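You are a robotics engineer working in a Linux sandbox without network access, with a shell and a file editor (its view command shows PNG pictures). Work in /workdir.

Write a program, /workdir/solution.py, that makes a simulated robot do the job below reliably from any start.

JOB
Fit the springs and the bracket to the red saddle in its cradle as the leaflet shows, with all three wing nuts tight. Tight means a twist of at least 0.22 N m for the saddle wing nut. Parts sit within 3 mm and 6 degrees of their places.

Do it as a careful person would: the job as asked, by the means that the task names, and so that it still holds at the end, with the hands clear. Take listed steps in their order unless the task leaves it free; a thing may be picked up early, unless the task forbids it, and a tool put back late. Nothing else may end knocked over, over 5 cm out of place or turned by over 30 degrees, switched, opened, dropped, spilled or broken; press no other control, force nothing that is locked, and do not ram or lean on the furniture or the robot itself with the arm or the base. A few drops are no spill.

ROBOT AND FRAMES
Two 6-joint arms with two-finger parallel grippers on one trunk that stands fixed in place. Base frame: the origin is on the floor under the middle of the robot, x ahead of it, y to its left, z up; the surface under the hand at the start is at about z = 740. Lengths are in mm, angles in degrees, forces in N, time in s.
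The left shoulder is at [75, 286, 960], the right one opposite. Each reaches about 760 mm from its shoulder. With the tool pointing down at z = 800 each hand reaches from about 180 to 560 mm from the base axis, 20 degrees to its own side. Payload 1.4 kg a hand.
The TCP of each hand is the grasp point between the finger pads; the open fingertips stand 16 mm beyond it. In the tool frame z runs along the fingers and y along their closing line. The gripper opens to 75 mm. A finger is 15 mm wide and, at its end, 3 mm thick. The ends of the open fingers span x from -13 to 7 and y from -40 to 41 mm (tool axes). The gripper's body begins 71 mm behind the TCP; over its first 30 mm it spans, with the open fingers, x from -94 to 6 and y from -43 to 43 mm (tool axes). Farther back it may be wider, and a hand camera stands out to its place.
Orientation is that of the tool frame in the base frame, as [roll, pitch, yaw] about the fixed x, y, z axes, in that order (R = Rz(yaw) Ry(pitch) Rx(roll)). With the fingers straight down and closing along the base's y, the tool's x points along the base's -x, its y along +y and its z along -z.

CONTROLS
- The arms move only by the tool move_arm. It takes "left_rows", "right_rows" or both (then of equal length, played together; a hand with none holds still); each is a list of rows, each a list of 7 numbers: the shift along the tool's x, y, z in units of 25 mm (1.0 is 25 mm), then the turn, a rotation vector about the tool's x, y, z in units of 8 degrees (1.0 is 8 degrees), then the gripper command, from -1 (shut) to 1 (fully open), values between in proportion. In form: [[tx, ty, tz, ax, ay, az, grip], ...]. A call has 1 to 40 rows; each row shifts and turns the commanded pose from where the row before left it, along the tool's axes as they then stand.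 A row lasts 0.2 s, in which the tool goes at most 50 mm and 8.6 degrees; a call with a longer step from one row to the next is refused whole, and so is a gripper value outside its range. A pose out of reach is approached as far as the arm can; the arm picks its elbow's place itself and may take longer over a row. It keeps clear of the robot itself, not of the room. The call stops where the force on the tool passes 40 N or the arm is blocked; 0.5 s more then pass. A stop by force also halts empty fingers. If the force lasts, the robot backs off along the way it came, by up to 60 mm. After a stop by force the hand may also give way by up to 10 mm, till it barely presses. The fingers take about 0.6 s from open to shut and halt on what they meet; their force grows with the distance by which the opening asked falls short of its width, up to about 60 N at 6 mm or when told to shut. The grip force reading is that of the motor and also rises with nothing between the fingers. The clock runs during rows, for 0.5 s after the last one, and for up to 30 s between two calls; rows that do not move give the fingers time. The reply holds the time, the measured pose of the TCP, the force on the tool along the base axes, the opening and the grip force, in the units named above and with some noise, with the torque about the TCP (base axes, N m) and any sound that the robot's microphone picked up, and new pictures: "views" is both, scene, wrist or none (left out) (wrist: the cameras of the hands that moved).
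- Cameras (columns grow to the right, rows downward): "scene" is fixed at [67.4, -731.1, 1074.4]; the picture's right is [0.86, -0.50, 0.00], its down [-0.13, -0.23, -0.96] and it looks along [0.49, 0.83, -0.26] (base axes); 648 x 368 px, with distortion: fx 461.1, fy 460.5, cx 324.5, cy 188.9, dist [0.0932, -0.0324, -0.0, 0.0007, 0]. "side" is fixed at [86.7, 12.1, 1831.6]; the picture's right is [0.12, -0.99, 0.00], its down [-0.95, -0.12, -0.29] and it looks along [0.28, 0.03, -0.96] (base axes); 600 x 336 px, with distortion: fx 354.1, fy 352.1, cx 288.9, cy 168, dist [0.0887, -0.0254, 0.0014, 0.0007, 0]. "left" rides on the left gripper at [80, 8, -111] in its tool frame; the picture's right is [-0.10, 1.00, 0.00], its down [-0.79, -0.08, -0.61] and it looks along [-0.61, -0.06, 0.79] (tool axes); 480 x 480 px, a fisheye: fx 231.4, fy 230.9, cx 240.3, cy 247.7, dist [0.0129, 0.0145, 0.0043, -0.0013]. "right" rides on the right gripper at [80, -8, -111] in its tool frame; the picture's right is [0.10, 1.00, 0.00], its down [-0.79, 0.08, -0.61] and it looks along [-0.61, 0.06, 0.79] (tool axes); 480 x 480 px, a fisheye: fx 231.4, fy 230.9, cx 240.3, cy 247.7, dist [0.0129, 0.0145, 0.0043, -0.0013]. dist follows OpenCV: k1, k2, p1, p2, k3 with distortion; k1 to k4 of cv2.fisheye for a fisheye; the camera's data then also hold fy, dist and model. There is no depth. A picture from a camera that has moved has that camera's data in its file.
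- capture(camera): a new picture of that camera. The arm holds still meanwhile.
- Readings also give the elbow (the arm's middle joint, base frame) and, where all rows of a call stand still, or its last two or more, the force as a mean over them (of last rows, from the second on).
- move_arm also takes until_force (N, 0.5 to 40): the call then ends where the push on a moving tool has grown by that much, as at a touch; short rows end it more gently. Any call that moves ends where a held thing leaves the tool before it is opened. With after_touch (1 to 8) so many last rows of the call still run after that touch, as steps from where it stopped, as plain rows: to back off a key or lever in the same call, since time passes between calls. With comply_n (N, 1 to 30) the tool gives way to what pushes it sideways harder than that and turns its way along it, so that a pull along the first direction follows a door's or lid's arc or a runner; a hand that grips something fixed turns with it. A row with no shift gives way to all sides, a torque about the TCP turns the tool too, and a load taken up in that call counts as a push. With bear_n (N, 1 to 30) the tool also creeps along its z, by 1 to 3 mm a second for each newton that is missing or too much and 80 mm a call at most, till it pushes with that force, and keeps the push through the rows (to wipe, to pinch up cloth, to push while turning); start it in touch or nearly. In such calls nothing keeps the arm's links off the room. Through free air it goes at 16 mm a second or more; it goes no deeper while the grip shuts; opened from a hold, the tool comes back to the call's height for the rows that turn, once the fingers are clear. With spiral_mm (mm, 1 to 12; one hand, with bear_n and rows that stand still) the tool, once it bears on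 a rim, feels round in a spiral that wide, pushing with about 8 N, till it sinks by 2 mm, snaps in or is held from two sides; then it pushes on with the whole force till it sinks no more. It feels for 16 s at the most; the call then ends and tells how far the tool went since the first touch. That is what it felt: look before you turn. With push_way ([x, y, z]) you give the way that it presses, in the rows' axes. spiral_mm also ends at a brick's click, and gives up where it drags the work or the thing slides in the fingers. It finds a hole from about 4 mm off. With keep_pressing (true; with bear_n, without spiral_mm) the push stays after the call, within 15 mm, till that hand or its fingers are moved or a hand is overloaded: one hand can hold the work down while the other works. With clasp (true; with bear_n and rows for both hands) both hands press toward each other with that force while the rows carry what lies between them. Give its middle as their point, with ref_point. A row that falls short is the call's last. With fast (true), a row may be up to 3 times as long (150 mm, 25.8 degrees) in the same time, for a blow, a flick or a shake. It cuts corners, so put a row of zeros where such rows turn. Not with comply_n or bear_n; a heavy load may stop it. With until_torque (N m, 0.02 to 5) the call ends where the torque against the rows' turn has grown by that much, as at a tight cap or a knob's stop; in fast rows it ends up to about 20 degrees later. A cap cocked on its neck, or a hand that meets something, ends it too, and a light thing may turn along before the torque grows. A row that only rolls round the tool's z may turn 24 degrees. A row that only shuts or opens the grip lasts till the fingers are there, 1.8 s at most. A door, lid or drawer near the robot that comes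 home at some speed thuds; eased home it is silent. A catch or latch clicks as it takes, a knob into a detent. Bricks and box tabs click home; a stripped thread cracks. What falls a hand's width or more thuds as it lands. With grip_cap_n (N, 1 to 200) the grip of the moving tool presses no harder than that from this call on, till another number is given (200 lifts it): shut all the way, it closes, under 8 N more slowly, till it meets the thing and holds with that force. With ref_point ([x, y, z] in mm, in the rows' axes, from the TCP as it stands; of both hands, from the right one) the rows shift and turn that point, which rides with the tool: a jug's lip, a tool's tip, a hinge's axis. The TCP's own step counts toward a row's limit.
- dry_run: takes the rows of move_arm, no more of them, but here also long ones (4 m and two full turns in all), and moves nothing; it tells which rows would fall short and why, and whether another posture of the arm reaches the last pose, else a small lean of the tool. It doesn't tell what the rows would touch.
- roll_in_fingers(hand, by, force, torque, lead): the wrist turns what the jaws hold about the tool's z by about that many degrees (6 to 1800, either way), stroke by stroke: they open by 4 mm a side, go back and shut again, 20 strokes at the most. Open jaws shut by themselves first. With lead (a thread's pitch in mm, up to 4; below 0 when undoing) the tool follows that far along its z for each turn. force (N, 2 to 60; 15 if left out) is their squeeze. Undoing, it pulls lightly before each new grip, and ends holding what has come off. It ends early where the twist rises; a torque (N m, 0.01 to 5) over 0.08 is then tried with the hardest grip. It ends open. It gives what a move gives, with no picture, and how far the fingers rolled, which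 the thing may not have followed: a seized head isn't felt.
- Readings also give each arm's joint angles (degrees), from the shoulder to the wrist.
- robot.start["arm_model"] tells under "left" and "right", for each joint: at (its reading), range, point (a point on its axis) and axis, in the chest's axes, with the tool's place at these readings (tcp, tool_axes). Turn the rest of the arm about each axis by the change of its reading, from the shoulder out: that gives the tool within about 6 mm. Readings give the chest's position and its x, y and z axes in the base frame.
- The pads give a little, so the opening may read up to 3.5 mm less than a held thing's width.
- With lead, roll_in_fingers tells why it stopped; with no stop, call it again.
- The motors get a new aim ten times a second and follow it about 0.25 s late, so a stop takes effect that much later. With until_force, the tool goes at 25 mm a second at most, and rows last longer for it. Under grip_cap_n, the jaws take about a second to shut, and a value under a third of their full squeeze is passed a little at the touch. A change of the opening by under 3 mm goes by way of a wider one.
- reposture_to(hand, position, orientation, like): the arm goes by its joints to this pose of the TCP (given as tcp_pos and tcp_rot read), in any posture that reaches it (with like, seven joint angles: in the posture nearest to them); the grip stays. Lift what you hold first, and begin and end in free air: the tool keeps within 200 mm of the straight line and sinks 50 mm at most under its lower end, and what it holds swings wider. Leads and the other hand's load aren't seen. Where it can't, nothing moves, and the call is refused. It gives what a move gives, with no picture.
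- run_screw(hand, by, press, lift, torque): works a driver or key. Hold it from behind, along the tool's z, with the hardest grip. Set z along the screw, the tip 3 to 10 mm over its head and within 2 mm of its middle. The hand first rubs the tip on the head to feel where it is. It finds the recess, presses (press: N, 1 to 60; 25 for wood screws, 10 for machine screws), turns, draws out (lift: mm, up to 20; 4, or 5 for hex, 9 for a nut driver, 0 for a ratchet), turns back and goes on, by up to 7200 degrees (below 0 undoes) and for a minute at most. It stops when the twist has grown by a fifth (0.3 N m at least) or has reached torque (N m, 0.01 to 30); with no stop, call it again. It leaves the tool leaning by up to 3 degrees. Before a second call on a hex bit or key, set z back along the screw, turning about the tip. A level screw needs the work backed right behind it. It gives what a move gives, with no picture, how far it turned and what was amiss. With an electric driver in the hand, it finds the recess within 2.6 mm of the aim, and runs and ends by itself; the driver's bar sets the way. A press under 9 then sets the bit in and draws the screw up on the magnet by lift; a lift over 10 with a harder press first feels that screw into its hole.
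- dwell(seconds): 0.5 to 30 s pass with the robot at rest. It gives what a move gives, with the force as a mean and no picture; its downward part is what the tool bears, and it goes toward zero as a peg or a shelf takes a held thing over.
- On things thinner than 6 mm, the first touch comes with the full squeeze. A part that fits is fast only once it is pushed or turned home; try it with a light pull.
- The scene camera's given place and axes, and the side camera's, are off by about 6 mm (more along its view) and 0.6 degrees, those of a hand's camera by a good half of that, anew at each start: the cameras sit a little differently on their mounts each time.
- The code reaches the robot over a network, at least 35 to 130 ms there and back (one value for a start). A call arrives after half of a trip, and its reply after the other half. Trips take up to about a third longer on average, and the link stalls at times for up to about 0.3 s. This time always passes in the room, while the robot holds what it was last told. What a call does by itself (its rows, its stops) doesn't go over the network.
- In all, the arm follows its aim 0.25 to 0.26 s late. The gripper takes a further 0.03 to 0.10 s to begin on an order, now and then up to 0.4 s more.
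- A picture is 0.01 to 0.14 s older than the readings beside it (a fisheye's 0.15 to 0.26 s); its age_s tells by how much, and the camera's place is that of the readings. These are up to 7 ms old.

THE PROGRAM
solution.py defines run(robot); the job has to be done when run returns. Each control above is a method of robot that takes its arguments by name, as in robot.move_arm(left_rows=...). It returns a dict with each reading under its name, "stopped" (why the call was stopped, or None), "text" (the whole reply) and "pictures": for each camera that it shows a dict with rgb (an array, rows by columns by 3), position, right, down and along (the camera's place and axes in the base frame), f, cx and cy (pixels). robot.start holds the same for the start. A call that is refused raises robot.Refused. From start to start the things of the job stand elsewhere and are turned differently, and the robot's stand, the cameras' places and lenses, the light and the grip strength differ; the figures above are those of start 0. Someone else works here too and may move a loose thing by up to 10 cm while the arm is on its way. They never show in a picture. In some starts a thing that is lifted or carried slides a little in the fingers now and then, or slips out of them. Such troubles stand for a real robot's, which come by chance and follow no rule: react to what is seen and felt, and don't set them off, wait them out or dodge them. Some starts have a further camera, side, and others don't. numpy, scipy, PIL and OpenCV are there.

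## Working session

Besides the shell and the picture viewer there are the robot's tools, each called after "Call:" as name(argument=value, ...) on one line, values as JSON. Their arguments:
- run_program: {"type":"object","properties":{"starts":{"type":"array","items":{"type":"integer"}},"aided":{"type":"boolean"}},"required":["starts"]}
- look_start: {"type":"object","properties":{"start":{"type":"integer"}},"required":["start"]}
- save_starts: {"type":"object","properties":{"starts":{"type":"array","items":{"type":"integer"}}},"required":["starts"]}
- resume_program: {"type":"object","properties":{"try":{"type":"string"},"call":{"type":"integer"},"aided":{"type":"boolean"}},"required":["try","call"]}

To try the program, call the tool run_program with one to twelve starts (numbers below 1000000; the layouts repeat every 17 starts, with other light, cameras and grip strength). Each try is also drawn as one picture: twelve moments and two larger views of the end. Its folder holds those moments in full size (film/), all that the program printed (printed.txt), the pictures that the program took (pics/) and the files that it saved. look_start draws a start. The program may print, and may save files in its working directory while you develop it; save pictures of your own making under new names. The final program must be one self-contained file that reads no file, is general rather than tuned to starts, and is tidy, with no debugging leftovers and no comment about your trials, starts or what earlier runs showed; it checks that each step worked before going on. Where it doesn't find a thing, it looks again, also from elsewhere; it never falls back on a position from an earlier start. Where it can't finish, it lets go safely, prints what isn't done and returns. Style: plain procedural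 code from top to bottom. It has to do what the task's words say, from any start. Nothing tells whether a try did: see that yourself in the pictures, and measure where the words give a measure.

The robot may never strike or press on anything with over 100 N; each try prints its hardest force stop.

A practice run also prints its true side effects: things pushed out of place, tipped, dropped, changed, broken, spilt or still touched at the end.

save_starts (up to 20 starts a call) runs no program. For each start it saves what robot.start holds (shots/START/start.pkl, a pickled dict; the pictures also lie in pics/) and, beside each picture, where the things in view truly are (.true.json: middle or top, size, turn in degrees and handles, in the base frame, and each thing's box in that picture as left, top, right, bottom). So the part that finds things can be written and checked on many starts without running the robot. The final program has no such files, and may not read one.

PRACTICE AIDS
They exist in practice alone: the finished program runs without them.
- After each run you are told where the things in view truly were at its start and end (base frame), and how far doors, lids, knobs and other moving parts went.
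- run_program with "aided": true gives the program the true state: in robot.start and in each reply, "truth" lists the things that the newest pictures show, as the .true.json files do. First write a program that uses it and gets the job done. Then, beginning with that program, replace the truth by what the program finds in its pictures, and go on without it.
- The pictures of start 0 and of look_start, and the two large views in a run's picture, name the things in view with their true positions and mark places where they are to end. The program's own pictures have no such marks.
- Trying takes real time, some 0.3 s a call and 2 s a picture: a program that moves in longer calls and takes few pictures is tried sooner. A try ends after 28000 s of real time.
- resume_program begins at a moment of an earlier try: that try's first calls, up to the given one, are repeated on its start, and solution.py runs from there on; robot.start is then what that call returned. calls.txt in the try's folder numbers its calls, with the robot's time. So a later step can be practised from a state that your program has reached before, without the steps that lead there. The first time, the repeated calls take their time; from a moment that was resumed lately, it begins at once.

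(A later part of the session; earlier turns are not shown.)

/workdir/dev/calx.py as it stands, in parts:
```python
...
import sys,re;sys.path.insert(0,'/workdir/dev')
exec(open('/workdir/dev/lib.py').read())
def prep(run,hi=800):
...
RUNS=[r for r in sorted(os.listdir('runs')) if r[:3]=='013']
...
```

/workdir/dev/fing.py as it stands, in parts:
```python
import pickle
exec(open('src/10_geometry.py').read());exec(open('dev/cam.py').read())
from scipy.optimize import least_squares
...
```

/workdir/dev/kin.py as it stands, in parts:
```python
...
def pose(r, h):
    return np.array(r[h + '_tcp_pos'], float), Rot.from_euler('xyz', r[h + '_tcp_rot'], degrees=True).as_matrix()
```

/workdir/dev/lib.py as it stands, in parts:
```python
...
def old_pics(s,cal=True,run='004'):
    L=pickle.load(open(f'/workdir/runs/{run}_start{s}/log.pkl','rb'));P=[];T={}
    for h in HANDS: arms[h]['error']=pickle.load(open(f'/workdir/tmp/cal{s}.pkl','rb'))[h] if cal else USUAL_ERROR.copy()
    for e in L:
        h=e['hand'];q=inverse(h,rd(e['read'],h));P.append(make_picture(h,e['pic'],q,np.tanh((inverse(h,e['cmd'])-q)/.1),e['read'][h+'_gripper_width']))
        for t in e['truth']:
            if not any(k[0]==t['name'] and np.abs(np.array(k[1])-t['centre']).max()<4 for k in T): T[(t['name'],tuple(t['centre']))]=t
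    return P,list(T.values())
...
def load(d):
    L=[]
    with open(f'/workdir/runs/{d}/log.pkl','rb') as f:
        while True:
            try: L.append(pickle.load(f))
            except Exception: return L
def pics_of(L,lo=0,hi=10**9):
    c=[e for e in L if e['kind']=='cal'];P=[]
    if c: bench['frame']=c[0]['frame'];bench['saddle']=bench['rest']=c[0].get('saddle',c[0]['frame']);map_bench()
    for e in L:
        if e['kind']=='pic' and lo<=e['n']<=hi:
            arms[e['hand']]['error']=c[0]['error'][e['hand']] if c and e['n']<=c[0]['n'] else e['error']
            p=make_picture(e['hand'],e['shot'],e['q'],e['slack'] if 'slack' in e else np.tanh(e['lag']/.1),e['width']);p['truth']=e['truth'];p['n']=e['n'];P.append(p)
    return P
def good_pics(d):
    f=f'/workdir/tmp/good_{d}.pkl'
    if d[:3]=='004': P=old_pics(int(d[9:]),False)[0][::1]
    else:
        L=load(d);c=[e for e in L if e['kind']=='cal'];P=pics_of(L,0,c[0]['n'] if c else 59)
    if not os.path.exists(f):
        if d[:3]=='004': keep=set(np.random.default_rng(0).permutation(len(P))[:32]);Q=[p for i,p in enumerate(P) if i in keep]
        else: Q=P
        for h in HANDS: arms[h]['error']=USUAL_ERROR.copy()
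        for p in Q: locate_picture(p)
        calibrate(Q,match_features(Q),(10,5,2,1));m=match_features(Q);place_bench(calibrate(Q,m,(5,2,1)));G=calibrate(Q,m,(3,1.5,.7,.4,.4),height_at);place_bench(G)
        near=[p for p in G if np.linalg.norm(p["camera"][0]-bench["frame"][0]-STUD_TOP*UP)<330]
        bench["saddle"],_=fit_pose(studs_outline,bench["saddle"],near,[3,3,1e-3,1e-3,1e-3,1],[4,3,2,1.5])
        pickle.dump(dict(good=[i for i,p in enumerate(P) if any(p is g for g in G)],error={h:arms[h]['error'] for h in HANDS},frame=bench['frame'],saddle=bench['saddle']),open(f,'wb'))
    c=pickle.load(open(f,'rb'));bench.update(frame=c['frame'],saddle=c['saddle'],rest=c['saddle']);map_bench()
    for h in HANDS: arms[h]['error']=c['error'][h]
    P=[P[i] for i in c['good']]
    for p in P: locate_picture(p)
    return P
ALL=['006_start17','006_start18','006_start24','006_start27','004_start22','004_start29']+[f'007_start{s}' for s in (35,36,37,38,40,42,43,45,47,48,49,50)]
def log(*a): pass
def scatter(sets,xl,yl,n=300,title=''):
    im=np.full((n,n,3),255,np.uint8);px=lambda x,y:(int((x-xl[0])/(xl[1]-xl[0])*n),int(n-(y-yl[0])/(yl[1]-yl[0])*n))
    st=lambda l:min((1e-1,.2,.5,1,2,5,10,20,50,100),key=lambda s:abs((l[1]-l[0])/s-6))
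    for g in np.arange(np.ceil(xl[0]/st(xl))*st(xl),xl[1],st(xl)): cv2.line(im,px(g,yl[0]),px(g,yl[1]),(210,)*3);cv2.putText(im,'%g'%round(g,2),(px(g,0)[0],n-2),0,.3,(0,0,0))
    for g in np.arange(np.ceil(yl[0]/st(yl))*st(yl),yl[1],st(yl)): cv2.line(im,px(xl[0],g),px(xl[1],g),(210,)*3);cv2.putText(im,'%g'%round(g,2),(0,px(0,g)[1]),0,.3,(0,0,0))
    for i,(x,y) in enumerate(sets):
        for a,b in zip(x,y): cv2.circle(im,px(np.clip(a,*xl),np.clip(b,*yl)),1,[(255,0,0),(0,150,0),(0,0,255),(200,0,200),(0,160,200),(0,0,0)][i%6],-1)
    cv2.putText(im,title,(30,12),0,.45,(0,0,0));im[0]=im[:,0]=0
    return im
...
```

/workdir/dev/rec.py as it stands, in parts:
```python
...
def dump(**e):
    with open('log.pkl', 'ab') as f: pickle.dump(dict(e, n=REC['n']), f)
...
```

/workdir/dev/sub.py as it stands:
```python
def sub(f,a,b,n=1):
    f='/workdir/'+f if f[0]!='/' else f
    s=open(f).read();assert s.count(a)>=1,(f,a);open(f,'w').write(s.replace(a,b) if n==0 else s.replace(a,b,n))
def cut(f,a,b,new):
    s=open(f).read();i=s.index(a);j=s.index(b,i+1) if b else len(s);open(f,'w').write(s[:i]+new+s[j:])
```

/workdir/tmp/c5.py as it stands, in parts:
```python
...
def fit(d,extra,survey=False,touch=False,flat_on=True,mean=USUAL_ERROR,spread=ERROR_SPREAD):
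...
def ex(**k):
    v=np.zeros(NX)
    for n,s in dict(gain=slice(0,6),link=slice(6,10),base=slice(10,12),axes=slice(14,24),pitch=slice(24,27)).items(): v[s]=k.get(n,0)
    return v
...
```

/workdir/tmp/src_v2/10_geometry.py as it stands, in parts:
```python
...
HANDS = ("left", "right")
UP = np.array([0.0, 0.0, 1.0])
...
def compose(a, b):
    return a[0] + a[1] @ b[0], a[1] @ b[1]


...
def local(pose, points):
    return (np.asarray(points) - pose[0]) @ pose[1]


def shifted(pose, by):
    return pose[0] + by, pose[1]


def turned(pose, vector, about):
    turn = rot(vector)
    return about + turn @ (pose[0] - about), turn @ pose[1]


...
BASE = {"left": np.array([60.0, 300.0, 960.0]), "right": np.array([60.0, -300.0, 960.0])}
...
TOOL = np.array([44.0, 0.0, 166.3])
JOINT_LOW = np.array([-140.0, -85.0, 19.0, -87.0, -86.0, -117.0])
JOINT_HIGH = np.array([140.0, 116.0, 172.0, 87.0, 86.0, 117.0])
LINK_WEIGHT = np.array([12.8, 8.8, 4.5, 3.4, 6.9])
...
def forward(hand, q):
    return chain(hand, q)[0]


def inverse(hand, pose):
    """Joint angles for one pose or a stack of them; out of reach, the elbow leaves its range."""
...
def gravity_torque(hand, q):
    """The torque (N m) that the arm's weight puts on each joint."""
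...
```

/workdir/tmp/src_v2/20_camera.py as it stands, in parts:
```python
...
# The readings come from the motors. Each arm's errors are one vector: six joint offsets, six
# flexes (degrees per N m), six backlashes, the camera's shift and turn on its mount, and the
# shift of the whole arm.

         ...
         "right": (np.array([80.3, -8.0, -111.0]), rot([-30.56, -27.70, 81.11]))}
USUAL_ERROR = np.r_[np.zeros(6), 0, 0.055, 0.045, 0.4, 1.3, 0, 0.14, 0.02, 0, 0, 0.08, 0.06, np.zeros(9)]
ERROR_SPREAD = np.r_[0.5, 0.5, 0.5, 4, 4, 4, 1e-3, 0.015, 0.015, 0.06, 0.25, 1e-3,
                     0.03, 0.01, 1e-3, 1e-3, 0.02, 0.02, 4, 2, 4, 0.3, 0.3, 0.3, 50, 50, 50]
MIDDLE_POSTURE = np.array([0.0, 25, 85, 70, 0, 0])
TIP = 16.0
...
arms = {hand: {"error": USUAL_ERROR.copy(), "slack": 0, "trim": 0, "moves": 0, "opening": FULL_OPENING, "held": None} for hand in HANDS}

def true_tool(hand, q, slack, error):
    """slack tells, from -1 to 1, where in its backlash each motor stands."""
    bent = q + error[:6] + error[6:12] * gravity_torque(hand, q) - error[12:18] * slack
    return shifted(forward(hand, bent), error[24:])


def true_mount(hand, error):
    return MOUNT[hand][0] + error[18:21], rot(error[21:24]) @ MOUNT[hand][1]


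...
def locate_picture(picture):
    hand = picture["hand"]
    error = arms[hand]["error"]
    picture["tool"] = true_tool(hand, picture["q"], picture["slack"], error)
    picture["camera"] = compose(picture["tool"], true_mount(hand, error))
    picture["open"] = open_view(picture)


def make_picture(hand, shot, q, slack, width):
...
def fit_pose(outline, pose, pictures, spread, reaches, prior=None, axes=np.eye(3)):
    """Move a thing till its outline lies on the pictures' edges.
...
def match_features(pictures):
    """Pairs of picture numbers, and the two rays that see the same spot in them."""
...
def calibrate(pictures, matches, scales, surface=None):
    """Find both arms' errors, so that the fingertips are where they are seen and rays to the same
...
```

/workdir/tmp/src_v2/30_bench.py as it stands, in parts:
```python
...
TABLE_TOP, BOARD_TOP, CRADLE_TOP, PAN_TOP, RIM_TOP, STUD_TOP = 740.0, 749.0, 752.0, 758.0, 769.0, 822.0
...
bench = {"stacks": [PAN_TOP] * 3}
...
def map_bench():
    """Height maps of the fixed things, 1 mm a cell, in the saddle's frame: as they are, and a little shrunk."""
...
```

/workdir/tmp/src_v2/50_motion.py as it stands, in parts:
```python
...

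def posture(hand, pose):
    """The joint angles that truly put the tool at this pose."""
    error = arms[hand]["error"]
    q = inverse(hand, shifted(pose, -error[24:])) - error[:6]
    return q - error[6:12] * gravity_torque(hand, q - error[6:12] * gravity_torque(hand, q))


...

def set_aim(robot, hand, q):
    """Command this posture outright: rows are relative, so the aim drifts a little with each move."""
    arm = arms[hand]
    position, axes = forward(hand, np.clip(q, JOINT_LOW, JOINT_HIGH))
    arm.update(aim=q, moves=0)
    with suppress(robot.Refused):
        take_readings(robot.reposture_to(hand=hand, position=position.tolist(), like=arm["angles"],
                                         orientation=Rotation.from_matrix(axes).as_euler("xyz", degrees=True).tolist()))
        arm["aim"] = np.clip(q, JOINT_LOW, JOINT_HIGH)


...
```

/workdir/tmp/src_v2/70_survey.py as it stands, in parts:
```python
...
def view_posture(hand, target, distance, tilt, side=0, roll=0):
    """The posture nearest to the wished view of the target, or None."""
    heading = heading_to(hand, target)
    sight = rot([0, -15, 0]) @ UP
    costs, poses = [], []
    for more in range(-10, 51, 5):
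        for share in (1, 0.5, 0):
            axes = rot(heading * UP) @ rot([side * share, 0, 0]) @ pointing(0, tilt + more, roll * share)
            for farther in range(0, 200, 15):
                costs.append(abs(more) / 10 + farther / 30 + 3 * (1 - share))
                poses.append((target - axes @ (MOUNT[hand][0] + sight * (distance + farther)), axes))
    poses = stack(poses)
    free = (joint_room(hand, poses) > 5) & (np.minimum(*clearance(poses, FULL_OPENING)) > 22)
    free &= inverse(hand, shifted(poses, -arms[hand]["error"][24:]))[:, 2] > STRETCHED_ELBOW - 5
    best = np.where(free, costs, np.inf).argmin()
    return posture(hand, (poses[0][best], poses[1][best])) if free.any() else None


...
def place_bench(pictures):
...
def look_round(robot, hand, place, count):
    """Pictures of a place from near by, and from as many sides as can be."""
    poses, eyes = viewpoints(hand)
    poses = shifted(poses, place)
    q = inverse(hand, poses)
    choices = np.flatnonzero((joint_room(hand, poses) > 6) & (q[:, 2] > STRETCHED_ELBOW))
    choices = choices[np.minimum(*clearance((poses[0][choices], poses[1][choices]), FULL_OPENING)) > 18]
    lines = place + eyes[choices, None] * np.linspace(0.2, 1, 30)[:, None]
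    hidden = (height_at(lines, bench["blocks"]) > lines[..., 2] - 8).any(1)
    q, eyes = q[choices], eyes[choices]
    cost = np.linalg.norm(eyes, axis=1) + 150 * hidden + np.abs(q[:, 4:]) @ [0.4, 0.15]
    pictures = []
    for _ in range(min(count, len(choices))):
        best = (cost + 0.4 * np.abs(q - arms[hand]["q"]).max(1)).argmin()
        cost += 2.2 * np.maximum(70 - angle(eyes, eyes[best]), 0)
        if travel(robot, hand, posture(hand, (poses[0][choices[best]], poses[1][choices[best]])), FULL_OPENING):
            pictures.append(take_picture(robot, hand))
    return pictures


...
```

View /workdir/start0/pics/000_side.png

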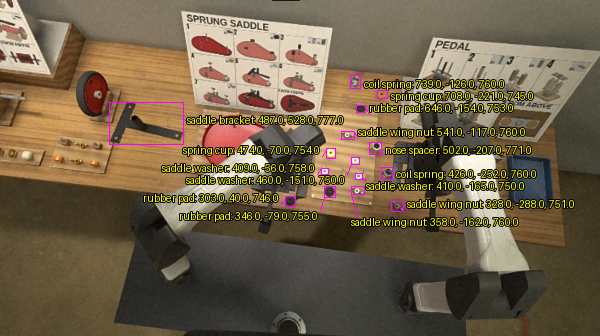

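```bash
cd /workdir && export OMP_NUM_THREADS=1 OPENBLAS_NUM_THREADS=1 && cat > tmp/c6.py <<'EOF'
import sys;sys.path.insert(0,'tmp')
from c5 import *
out={}
for run in RUNS[int(sys.argv[1])::2]:
    d=prep(run)
    xs,a,b,t=fit(d,ex(base=1.5),True);xa,a2,b2,t2=fit(d,ex(base=1.5),False);out[run]=(xs,xa)
    print(run,'survey %.3f %.3f'%(a,b),t.round(1),xs[:,37:39].ravel().round(2),'| all %.3f %.3f'%(a2,b2),t2.round(1),xa[:,37:39].ravel().round(2),flush=True)
pickle.dump(out,open(f'tmp/c6_{sys.argv[1]}.pkl','wb'))
EOF
(python tmp/c6.py 0 > tmp/o0 2>&1 & python tmp/c6.py 1 > tmp/o1 2>&1; wait); cat tmp/o0 tmp/o1
python - <<'EOF'
import pickle,numpy as np
np.set_printoptions(suppress=True,precision=3,linewidth=220)
o={**pickle.load(open('/workdir/tmp/c6_0.pkl','rb')),**pickle.load(open('/workdir/tmp/c6_1.pkl','rb'))}
A=np.array([v[1] for v in o.values()])[:,:,list(range(27))+[37,38]]
for h in range(2): print('mean',A[:,h].mean(0));print('std ',A[:,h].std(0))
EOF
```

```text
013_start204 survey 0.307 0.394 [-0.5 -0.9 -0.3] [-0.07 -0.72  0.14 -0.9 ] | all 0.355 0.223 [-0.1 -0.4  0.1] [-0.11 -0.62  0.15 -0.8 ]
013_start208 survey 0.326 0.427 [ 1.1  0.5 -0.2  1.1] [ 0.15 -0.84  0.02 -0.81] | all 0.400 0.360 [ 0.7  0.2 -0.4  0.7] [ 0.02 -1.04  0.03 -0.92]
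013_start210 survey 0.306 0.365 [-0.3 -0.6 -0.3 -0.8 -1.2 -0.  -1.  -0.9 -1.   0.5] [-0.01 -1.21 -0.17 -0.86] | all 0.398 0.320 [-0.8 -0.3 -0.6 -0.5 -0.8 -0.5 -0.7 -0.7 -0.7  0.4] [-0.03 -1.11 -0.07 -0.87]
013_start217 survey 0.296 0.405 [ 0.2  0.7  0.1  0.9  0.1  0.4  0.2  0.4  0.2 -0.7  0.4  0.2] [ 0.25 -0.77 -0.17 -1.36] | all 0.381 0.292 [-0.1  0.2 -0.2  0.4 -0.2 -0.2 -0.3 -0.2 -0.1 -1.1 -0.1  0.2] [ 0.2  -0.95 -0.01 -1.32]
013_start219 survey 0.308 0.371 [ 0.1 -0.6] [-0.16 -1.83 -0.26 -1.04] | all 0.388 0.295 [ 0.  -0.7] [-0.21 -1.9  -0.16 -0.98]
013_start206 survey 0.393 0.422 [-0.3  0.3 -0.2 -0.8 -1.1] [-0.15 -1.48  0.18 -1.98] | all 0.463 0.386 [-0.4 -0.6 -0.1 -0.6 -0.9] [-0.24 -1.58  0.47 -1.8 ]
013_start209 survey 0.319 0.506 [-0.3  0.  -0. ] [ 0.18 -1.17  0.18 -0.71] | all 0.393 0.341 [-0.7 -0.3 -0.1] [ 0.2  -1.33  0.25 -0.78]
013_start213 survey 0.343 0.395 [ 0.9 -0.4  0.6  1.   1.1] [ 0.01 -1.23 -0.27 -1.27] | all 0.399 0.272 [ 0.9  0.  -0.4  0.7  0.3] [ 0.01 -1.12 -0.04 -1.25]
013_start218 survey 0.390 0.468 [ 0.5  1.3 -0.3 -0.7  0.6  1.8 -0.  -0.2 -0.2 -0.4 -0.7] [ 0.11 -1.33 -0.24 -0.71] | all 0.476 0.418 [ 0.3  0.8 -0.3 -0.3  0.4  1.2 -0.1 -0.3 -0.2 -0.4 -0.6] [ 0.09 -1.38 -0.08 -0.72]
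013_start220 survey 0.351 0.425 [-0.6 -0.6 -0.2 -0.7] [ 0.08 -0.86 -0.07 -0.9 ] | all 0.498 0.331 [-0.2 -0.6 -0.2 -1.2] [ 0.04 -0.81  0.1  -0.94]
mean [-0.024  0.174 -0.107  0.098 -0.291 -0.567  0.     0.056  0.046  0.45   1.143  0.     0.13   0.025  0.     0.     0.062  0.048 -0.485  0.382  2.779 -0.01  -0.004 -0.067  0.935  0.149 -2.693 -0.001 -1.183]
std  [ 0.221  0.233  0.331  2.438  1.229  2.109  0.     0.005  0.006  0.035  0.085  0.     0.009  0.006  0.     0.     0.006  0.006  2.91   1.991  3.1    0.137  0.259  0.136 11.007  2.562  1.919  0.144  0.358]
mean [ 0.014 -0.002 -0.159  0.238 -0.233  0.436  0.     0.059  0.049  0.459  1.156  0.     0.135  0.019  0.     0.     0.061  0.056 -0.655  0.04   1.057 -0.182 -0.05  -0.109  1.588 -1.464 -2.948  0.064 -1.036]
std  [ 0.296  0.301  0.202  2.837  1.623  2.653  0.     0.007  0.006  0.023  0.126  0.     0.005  0.006  0.     0.     0.007  0.006  3.435  2.276  2.523  0.132  0.168  0.079 12.199  3.167  2.194  0.177  0.314]
```

```bash
cd /workdir && export OMP_NUM_THREADS=1 OPENBLAS_NUM_THREADS=1 && cat dev/sub.py && grep -n '24:\]' src/*.py dev/*.py && cat > tmp/e.py <<'EOF'
import sys;sys.path.insert(0,'dev')
from sub import sub,cut
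f='src/20_camera.py'
sub(f,'''# flexes (degrees per N m), six backlashes, the camera's shift and turn on its mount, and the
# shift of the whole arm.''','''# flexes (degrees per N m), six backlashes, the camera's shift and turn on its mount, and the
# shift and lean of the whole arm.''')
cut(f,'USUAL_ERROR = ','MIDDLE_POSTURE =','''USUAL_ERROR = np.r_[np.zeros(6), 0, 0.057, 0.048, 0.46, 1.15, 0, 0.13, 0.02, 0, 0, 0.06, 0.05, np.zeros(10), -1.1]
ERROR_SPREAD = np.r_[0.4, 0.4, 0.4, 4, 4, 4, 1e-3, 0.01, 0.01, 0.04, 0.15, 1e-3,
                     0.02, 0.01, 1e-3, 1e-3, 0.01, 0.01, 4, 2.5, 4, 0.3, 0.3, 0.3, 50, 50, 50, 0.25, 0.5]
''')
cut(f,'def true_tool','def true_mount','''def true_stand(hand, error):
    """The move that takes the whole arm from where it is read to where it stands."""
    return shifted(turned((np.zeros(3), np.eye(3)), [*error[27:], 0], BASE[hand]), error[24:27])


def true_tool(hand, q, slack, error):
    """slack tells, from -1 to 1, where in its backlash each motor stands."""
    bent = q + error[:6] + error[6:12] * gravity_torque(hand, q) - error[12:18] * slack
    return compose(true_stand(hand, error), forward(hand, bent))


''')
f='src/50_motion.py'
cut(f,'def posture','def set_aim','''def rigid_postures(hand, poses):
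    """The joint angles for a pose or a stack of them, if the joints didn't flex."""
    error = arms[hand]["error"]
    stand = true_stand(hand, error)
    return inverse(hand, (local(stand, poses[0]), stand[1].T @ poses[1])) - error[:6]


def posture(hand, pose):
    """The joint angles that truly put the tool at this pose."""
    flex, q = arms[hand]["error"][6:12], rigid_postures(hand, pose)
    return q - flex * gravity_torque(hand, q - flex * gravity_torque(hand, q))


def joint_room(hand, poses):
    """How many degrees the joints are from their limits, for a pose or a stack of them."""
    q = rigid_postures(hand, poses)
    return np.minimum(q - JOINT_LOW, JOINT_HIGH - q).min(-1)


''')
f='src/70_survey.py'
sub(f,'inverse(hand, shifted(poses, -arms[hand]["error"][24:]))[:, 2]','rigid_postures(hand, poses)[:, 2]')
sub(f,'    q = inverse(hand, poses)\n','    q = rigid_postures(hand, poses)\n')
sub('src/10_geometry.py','[-140.0, -85.0','[-62.0, -85.0');sub('src/10_geometry.py','[140.0, 116.0','[62.0, 116.0')
f='dev/lib.py'
cut(f,'def pics_of','ALL=','''def pics_of(L,lo=0,hi=10**9):
    P=[]
    for e in L:
        if e['kind']=='pic' and lo<=e['n']<=hi:
            p=make_picture(e['hand'],e['shot'],e['q'],e['slack'] if 'slack' in e else np.tanh(e['lag']/.1),e['width']);p['truth']=e['truth'];p['n']=e['n'];P.append(p)
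    return P
def use_cal(d):
    f=f'/workdir/tmp/good_{d}.pkl'
    if d[:3]>'013': c=[e for e in load(d) if e['kind']=='cal'][0]
    else:
        if not os.path.exists(f): good_pics(d)
        c=pickle.load(open(f,'rb'))
    bench.update(frame=c['frame'],saddle=c['saddle'],rest=c['saddle']);map_bench()
    for h in HANDS: arms[h]['error']=c['error'][h]
    return c
def run_log(d):
    use_cal(d);return load(d)
def good_pics(d):
    f=f'/workdir/tmp/good_{d}.pkl'
    if d[:3]=='004': P=old_pics(int(d[9:]),False)[0][::1]
    else:
        L=load(d);c=[e for e in L if e['kind']=='cal'];P=pics_of(L,0,c[0]['n'] if c else 59)
    if not os.path.exists(f) and d[:3]<='013':
        if d[:3]=='004': keep=set(np.random.default_rng(0).permutation(len(P))[:32]);Q=[p for i,p in enumerate(P) if i in keep]
        else: Q=P
        for h in HANDS: arms[h]['error']=USUAL_ERROR.copy()
        for p in Q: locate_picture(p)
        calibrate(Q,match_features(Q),(10,5,2,1));m=match_features(Q);place_bench(calibrate(Q,m,(5,2,1)));G=calibrate(Q,m,(3,1.5,.7,.4,.4),height_at);place_bench(G)
        near=[p for p in G if np.linalg.norm(p["camera"][0]-bench["frame"][0]-STUD_TOP*UP)<330]
        bench["saddle"],_=fit_pose(studs_outline,bench["saddle"],near,[3,3,1e-3,1e-3,1e-3,1],[4,3,2,1.5])
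        pickle.dump(dict(good=[i for i,p in enumerate(P) if any(p is g for g in G)],error={h:arms[h]['error'] for h in HANDS},frame=bench['frame'],saddle=bench['saddle']),open(f,'wb'))
    c=use_cal(d);P=[P[i] for i in c.get('good',range(len(P)))]
    for p in P: locate_picture(p)
    return P
R13=[r for r in sorted(os.listdir('/workdir/runs')) if r[:3]=='013']
R12=[r for r in sorted(os.listdir('/workdir/runs')) if r[:3]=='012']
''')
EOF
python tmp/e.py; rm tmp/good_*.pkl; cat > tmp/recal.py <<'EOF'
import sys;sys.path.insert(0,'dev')
from lib import *
for d in (R13+R12+ALL)[int(sys.argv[1])::2]:
    t=time.time();P=good_pics(d);print(d,len(P),[arms[h]['error'][24:] for h in HANDS],bench['saddle'][0]-bench['frame'][0],'%.0f s'%(time.time()-t),flush=True)
EOF
(python tmp/recal.py 0 > tmp/o0 2>&1 & python tmp/recal.py 1 > tmp/o1 2>&1; wait); cat tmp/o0 tmp/o1
```

```text
def sub(f,a,b,n=1):
    f='/workdir/'+f if f[0]!='/' else f
    s=open(f).read();assert s.count(a)>=1,(f,a);open(f,'w').write(s.replace(a,b) if n==0 else s.replace(a,b,n))
def cut(f,a,b,new):
    s=open(f).read();i=s.index(a);j=s.index(b,i+1) if b else len(s);open(f,'w').write(s[:i]+new+s[j:])
src/20_camera.py:23:    return shifted(forward(hand, bent), error[24:])
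src/50_motion.py:31:    q = inverse(hand, shifted(pose, -error[24:])) - error[:6]
src/50_motion.py:38:    q = inverse(hand, shifted(poses, -error[24:])) - error[:6]
src/70_survey.py:29:    free &= inverse(hand, shifted(poses, -arms[hand]["error"][24:]))[:, 2] > STRETCHED_ELBOW - 5
013_start204 28 [array([-11.83,  -4.12,  -2.09,  -0.06,  -0.79]), array([-12.52,  -3.95,  -1.47,   0.15,  -0.93])] [-0.44  0.58 -0.  ] 24 s
013_start208 28 [array([-10.92,   3.12,   0.4 ,   0.14,  -0.97]), array([ 4.26,  2.24, -4.6 , -0.03, -0.87])] [-0.17  0.47 -0.  ] 21 s
013_start210 28 [array([13.52, -0.02, -6.17, -0.  , -1.22]), array([ 7.64, -0.85, -4.8 , -0.12, -0.97])] [-0.31  0.44 -0.  ] 20 s
013_start217 28 [array([-17.95,   0.67,   0.12,   0.22,  -0.85]), array([-1.06, -2.24, -3.03, -0.17, -1.36])] [-0.02  0.56 -0.  ] 20 s
013_start219 28 [array([11.51, -1.43, -2.47, -0.13, -1.93]), array([-3.46, -7.13, -1.5 , -0.14, -1.17])] [-0.3   0.69 -0.  ] 18 s
012_start103 28 [array([ 7.28,  3.68, -4.15, -0.15, -0.83]), array([-1.2 , -2.22, -4.46,  0.04, -0.82])] [-0.37  0.71 -0.  ] 20 s
012_start106 28 [array([-10.41,   3.32,   0.79,   0.01,  -0.89]), array([ 4.24,  2.06, -4.65, -0.08, -0.97])] [-0.03  0.65 -0.  ] 22 s
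012_start112 27 [array([ 8.43, -3.13, -4.53, -0.11, -1.17]), array([ 0.53, -3.12, -5.07, -0.03, -1.28])] [-0.55  0.62 -0.  ] 22 s
006_start17 24 [array([-12.39,  -4.49,  -3.15,  -0.11,  -0.93]), array([-12.1 ,  -3.66,  -1.63,   0.06,  -1.1 ])] [-0.69  0.21 -0.  ] 22 s
006_start24 28 [array([-6.88, -0.81, -0.76, -0.03, -1.43]), array([ 6.98,  1.16, -5.16, -0.16, -1.5 ])] [-0.51  0.53 -0.  ] 21 s
004_start22 32 [array([10.16,  4.19, -4.91,  0.21, -1.54]), array([ 0.99,  2.48, -1.93,  0.23, -1.04])] [-0.3   0.83 -0.  ] 25 s
007_start35 28 [array([ 7.35,  2.72, -4.88, -0.04, -0.58]), array([-0.83, -1.83, -3.33,  0.04, -0.81])] [-0.35  0.62 -0.  ] 22 s
007_start37 28 [array([ 8.99,  0.76, -4.65, -0.08, -1.35]), array([-0.28,  2.69, -2.35,  0.12, -0.7 ])] [-0.48  0.45 -0.  ] 22 s
007_start40 28 [array([13.49,  0.47, -4.75,  0.02, -1.15]), array([ 7.88, -1.21, -4.51,  0.  , -0.98])] [-0.29  0.33  0.  ] 22 s
007_start43 27 [array([ 1.93, -1.92, -2.77,  0.05, -1.24]), array([-14.2 ,  -1.94,  -1.44,  -0.13,  -1.37])] [-0.41  0.58 -0.  ] 23 s
007_start47 26 [array([-17.44,   0.62,  -0.07,   0.31,  -1.06]), array([-0.33, -2.47, -2.46, -0.07, -1.45])] [-0.2  0.7 -0. ] 23 s
007_start49 28 [array([10.85, -1.24, -1.83, -0.08, -1.83]), array([-3.28, -7.6 , -3.12, -0.02, -1.14])] [-0.17  0.14 -0.  ] 19 s
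013_start206 28 [array([-10.49,  -4.42,  -4.54,  -0.18,  -1.55]), array([24.63, -4.47, -7.96,  0.1 , -2.04])] [-0.51  0.63 -0.  ] 22 s
013_start209 28 [array([11.46,  5.13, -5.39,  0.17, -1.28]), array([ 0.79,  2.66, -4.22,  0.14, -0.72])] [-0.28  0.59 -0.  ] 20 s
013_start213 28 [array([ 1.9 , -1.79, -5.52,  0.07, -1.33]), array([-14.92,  -1.87,  -1.42,  -0.2 ,  -1.35])] [-0.48  0.54 -0.  ] 22 s
013_start218 28 [array([ 9.06,  0.2 , -5.19,  0.09, -1.36]), array([-12.83,   2.31,  -1.86,  -0.16,  -0.79])] [-0.51  0.69 -0.  ] 22 s
013_start220 28 [array([ 6.23,  1.18, -4.23,  0.07, -1.03]), array([14.8 ,  1.77, -7.84,  0.  , -1.13])] [-0.43  0.47 -0.  ] 21 s
012_start105 28 [array([ 9.14,  0.82, -3.42, -0.04, -1.34]), array([-0.44,  2.45, -3.01,  0.18, -0.78])] [-0.39  0.59 -0.  ] 21 s
012_start110 28 [array([ 8.65,  0.57, -4.77, -0.12, -0.87]), array([-0.83,  0.16, -3.15,  0.05, -1.14])] [-0.55  0.55 -0.  ] 26 s
012_start114 28 [array([10.85, -1.41, -3.88, -0.17, -1.06]), array([13.47, -1.96, -7.83,  0.01, -1.07])] [-0.3   0.64 -0.  ] 23 s
006_start18 28 [array([ 6.85,  3.28, -3.99, -0.05, -0.65]), array([-1.05, -2.08, -3.49, -0.01, -0.98])] [-0.24  0.67 -0.  ] 22 s
006_start27 28 [array([ 7.76, -3.22, -3.59,  0.08, -1.13]), array([ 0.2 , -2.86, -4.43, -0.1 , -1.06])] [-0.17  0.26 -0.  ] 21 s
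004_start29 32 [array([13.49, -2.95, -0.8 , -0.07, -1.03]), array([12.48, -0.11, -8.26,  0.03, -0.95])] [ 0.29  0.49 -0.  ] 21 s
007_start36 26 [array([-9.86, -2.74,  0.45, -0.15, -1.1 ]), array([26.97, -6.17, -3.14,  0.25, -1.5 ])] [-0.08  0.8  -0.  ] 19 s
007_start38 28 [array([-11.2 ,   2.85,   0.51,   0.05,  -1.13]), array([ 4.33,  2.35, -4.1 , -0.05, -1.1 ])] [-0.17  0.65 -0.  ] 21 s
007_start42 28 [array([ 9.37,  1.01, -4.43, -0.24, -0.88]), array([-0.86, -0.2 , -2.27,  0.08, -1.06])] [-0.33  0.78 -0.  ] 25 s
007_start45 26 [array([-0.23, -0.8 , -3.24,  0.03, -1.17]), array([12.97, -4.1 , -3.74,  0.08, -1.48])] [-0.27  0.67 -0.  ] 21 s
007_start48 28 [array([ 9.33, -0.06, -5.78,  0.07, -1.45]), array([-13.47,   2.82,  -1.31,  -0.08,  -1.04])] [-0.8   0.75 -0.  ] 20 s
007_start50 28 [array([ 5.94,  1.14, -1.49, -0.15, -0.86]), array([15.33,  0.83, -4.83,  0.01, -1.01])] [-0.07  0.74 -0.  ] 18 s
```

```bash
cd /workdir && cat dev/t_find.py dev/studset.py dev/aims.py dev/over.py dev/pics.py dev/seg.py dev/brief.py; grep -h END runs/013*/log.txt
```

```text
import sys;sys.path.insert(0,'dev')
from lib import *
exec(open('dev/aid.py').read())
LAY=pickle.load(open('tmp/layouts.pkl','rb'))
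V='-v' in sys.argv
A=[a for a in sys.argv[1:] if a[0]!='-']
for d in (ALL[int(A[0])::2] if A[0] in '01' else A):
    P=good_pics(d);T=[t for t in LAY[int(d.split('start')[1])%17] if 'block' not in t['name']];t0=time.time();DBG.clear();parts.clear()
    note_parts(P);F=list(parts)
    pickle.dump(F,open(f'tmp/parts_{d}.pkl','wb'))
    out=['== %s %.1f s'%(d,time.time()-t0)];used=set();errs=[]
    sh=lambda g:'%s%s t%.0f g%.0f s%.2f'%(g['kind'],middle(g).round().astype(int).tolist(),tilt_of(g),g.get('area',0),g['support'])
    for g in F:
        i=min(range(len(T)),key=lambda i:np.linalg.norm(T[i]['centre']-middle(g)));t=T[i];c=apply(g['pose'],[0,-22.5*(g['kind']=='bracket'),height_of(g['kind'])/2]);e=np.linalg.norm(t['centre']-c)
        tl=tilt_of(g);tl=min(tl,180-tl) if g['kind'] in('spring','spacer','washer') else tl
        ok=KIND[t['name']][:2]==g['kind'][:2] and e<6 and abs(tl-t['tilt'])<7
        if e<15: used.add(i)
        if e<15 and g['kind'] in('spring','spacer'): out[0]+=' %s:%.3f'%(t['name'][-6:-3],g['rough'])
        if ok: errs.append(g['support'])
        if V or not ok:
            pl=[p for p,k in DBG if isinstance(k,dict) and k['pose'] is g['pose']]
            out.append('  '+sh(g)+(' TRUE %s %s %d'%(KIND[t['name']],t['centre'],t['tilt']) if e<25 else ' FALSE')+' | '+'; '.join('%s t%.0f g%.0f s%.2f'%(k['kind'],tilt_of(k),k['area'],k['support']) for p,k in DBG if pl and p is pl[0] and 'area' in k and k['pose'] is not g['pose'] and e<25))
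    out+=['  MISSED %s %s'%(t['name'],t['centre']) for i,t in enumerate(T) if i not in used]
    out[0]+=' min support %.2f'%min(errs)
    print('\n'.join(out),flush=True)
# pre-insertion pictures with the truth-derived place of the stud in the picture's own (kinematic) frame
import sys,re;sys.path.insert(0,'dev')
from lib import *
out=[]
for run in sorted(os.listdir('runs')):
    if run[:3] not in sys.argv[1:]: continue
    L=load(run);states=[e for e in L if e['kind']=='state'];pend=[];cur=None
    for l in open(f'runs/{run}/log.txt'):
        m=re.match(r'\[(\d+) ',l)
        if not m: continue
        n=int(m[1]);w=l.split()
        if 'PUT ON' in l: cur=(w[4],int(w[5]))
        if 'PLAN' in l: cur=None
        if '  held' in l and cur and 'TRUE' in l:
            p=pics_of(L,n,n)[0];st=[e for e in states if e['n']<=n][-1]
            miss=np.array(eval(re.search(r'TRUE (\[.*?\])',l)[1]),float)
            s0=apply(st['bench']['rest'],[*STUDS[cur[1]],STUD_TOP])
            # true stud: a pad that sits on it now or in the nearest picture that shows one
            c=[(abs(e['n']-n),t['centre']) for e in L if e['kind']=='pic' for t in e['truth'] or [] if t['name']=='rubber pad' and t['foot_top_z'][0]<760 and np.linalg.norm(np.array(t['centre'][:2])-s0[:2])<9]
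            if not c or min(c)[0]>120: continue
            p.pop('smooth');p.pop('truth')
            out.append(dict(run=run,n=n,pic=p,kind=cur[0],stud=cur[1],bench=st['bench'],want=np.r_[min(c)[1][:2],822]-miss,miss=miss))
pickle.dump(out,open('tmp/studset.pkl','wb'));print(len(out))
# aim error at each successful insertion: last 'lowered/rubbed/sunk' offset before FITTED
import sys,re,glob,numpy as np
for f in sorted(glob.glob(f'/workdir/runs/{sys.argv[1]}*/log.txt')):
    o=[];last=None;tries=0
    for l in open(f):
        v=lambda k=1:np.array(re.findall(r'\[([^\]]*)\]',l)[k].replace(',',' ').split(),float)
        if 'PLAN' in l: hand='L' if 'left' in l else 'R';tries=0;lean=re.search(r'lean (\S+)',l);last=None
        if 'RETRY' in l: tries+=1
        if re.search(r'\]   (sunk|turned) ',l) or (last is None and 'rubbed' in l): last=v()
        if '] FITTED' in l and last is not None: w=l.split();o.append('%s%s%s/%.0f(%.0f,%.0f)%s'%(w[3][:2],w[4],hand,float(lean[1]),last[0],last[1],'r'*tries))
    print(f.split('/')[3][9:],' '.join(o))
# python dev/over.py cols scale RUN n n ... : pictures with the saddle's outline drawn where the kinematics put it
import sys;sys.path.insert(0,'dev')
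from lib import *
ims=[];sc=float(sys.argv[2])
for a in sys.argv[3:]:
    if 'start' in a: L=load(a);run=a;N=[e['n'] for e in L if e['kind']=='pic'];continue
    n=min(N,key=lambda k:abs(k-int(a)));p=pics_of(L,n,n)[0];im=cv2.resize(np.ascontiguousarray(p['rgb'][...,::-1]),None,fx=sc,fy=sc,interpolation=cv2.INTER_CUBIC)
    e=local(bench['saddle'],p['camera'][0])
    for pts,*_ in saddle_outline(e)+studs_outline(e):
        for u in project(p,apply(bench['saddle'],pts)): cv2.circle(im,tuple(np.int32((u+.5)*sc)),1,(0,255,0),-1)
    cv2.putText(im,f'{run[9:]} {n} {p["hand"][0]} {np.int32(p["q"])}',(2,14),0,.45,(255,255,0));ims.append(im)
cv2.imwrite('tmp/a.png',grid_img(ims,int(sys.argv[1])))
# python dev/pics.py cols scale RUN n n n RUN n ...
import sys;sys.path.insert(0,'dev')
from lib import *
ims=[]
for a in sys.argv[3:]:
    if 'start' in a: L={e['n']:e['shot']['rgb'] for e in load(a) if e['kind']=='pic'};run=a;continue
    n=min(L,key=lambda k:abs(k-int(a)));im=cv2.resize(np.ascontiguousarray(L[n][...,::-1]),None,fx=float(sys.argv[2]),fy=float(sys.argv[2]),interpolation=cv2.INTER_AREA)
    cv2.putText(im,f'{run[9:]} {n}',(2,14),0,.5,(255,255,0));ims.append(im)
cv2.imwrite('tmp/a.png',grid_img(ims,int(sys.argv[1])))
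# python dev/seg.py RUN from to [regex] [width]
import sys,re,signal;signal.signal(signal.SIGPIPE,signal.SIG_DFL)
for l in open(f'/workdir/runs/{sys.argv[1]}/log.txt'):
    m=re.match(r'\[(\d+) \d+\] *',l)
    if not m or not int(sys.argv[2])<=int(m[1])<=int(sys.argv[3]) or (len(sys.argv)>4 and not re.search(sys.argv[4],l)): continue
    l=re.sub(r'-?\d+\.\d*',lambda m:('%.0f'%float(m[0]) if abs(float(m[0]))>=40 else '%.1f'%float(m[0]) if abs(float(m[0]))>=1 else m[0].replace('0.','.',1).rstrip('.-') or '0'),l[m.end():])
    print(m[1],re.sub(r'\[ | \]',lambda m:m[0].strip(),re.sub(r' +',' ',l.rstrip()))[:int(sys.argv[5]) if len(sys.argv)>5 else 150])
import sys,re
for d in sys.argv[1:]:
    o=[]
    for l in open(f'/workdir/runs/{d}/log.txt'):
        w=l.replace('[',' ').replace(']',' ').split()
        if len(w)<3: continue
        k=w[2]
        if k=='PLAN': o.append(' %s:%s%s%s'%(w[0],w[3][:3],w[4],'' if 'True' in w else '>' if 'False' in w else '?'))
        elif k=='FITTED': o.append('+')
        elif k=='END': o.append(' END %ss/%ss'%(w[1],w[4]))
        elif k in('CAP','RETRY','LOOK','NOT','LOST','RAKE','CLEAR','SEARCH','STOPPED','SET','TIGHTEN','Traceback','TIGHT','LEFT'): o.append({'RETRY':'r','LOOK':'L','NOT':'N','SET':'d','TIGHTEN':'t','TIGHT':'T','LEFT':' left%s'%w[-1],'STOPPED':'' if 'torque' in l else '!'}.get(k,'(%s)'%k))
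    print(d[4:],re.sub('r{3,}',lambda m:'r%d'%len(m[0]),''.join(o)))
[349 916] END real 1277 s, pics 108
[437 871] END real 1228 s, pics 73
[512 1200] END real 1480 s, pics 145
[585 1624] END real 1839 s, pics 194
[751 1683] END real 3637 s, pics 141
[492 1167] END real 1456 s, pics 107
[1106 2373] END real 3605 s, pics 203
[834 2003] END real 3372 s, pics 178
[669 1594] END real 1910 s, pics 174
[601 1579] END real 1821 s, pics 171
```

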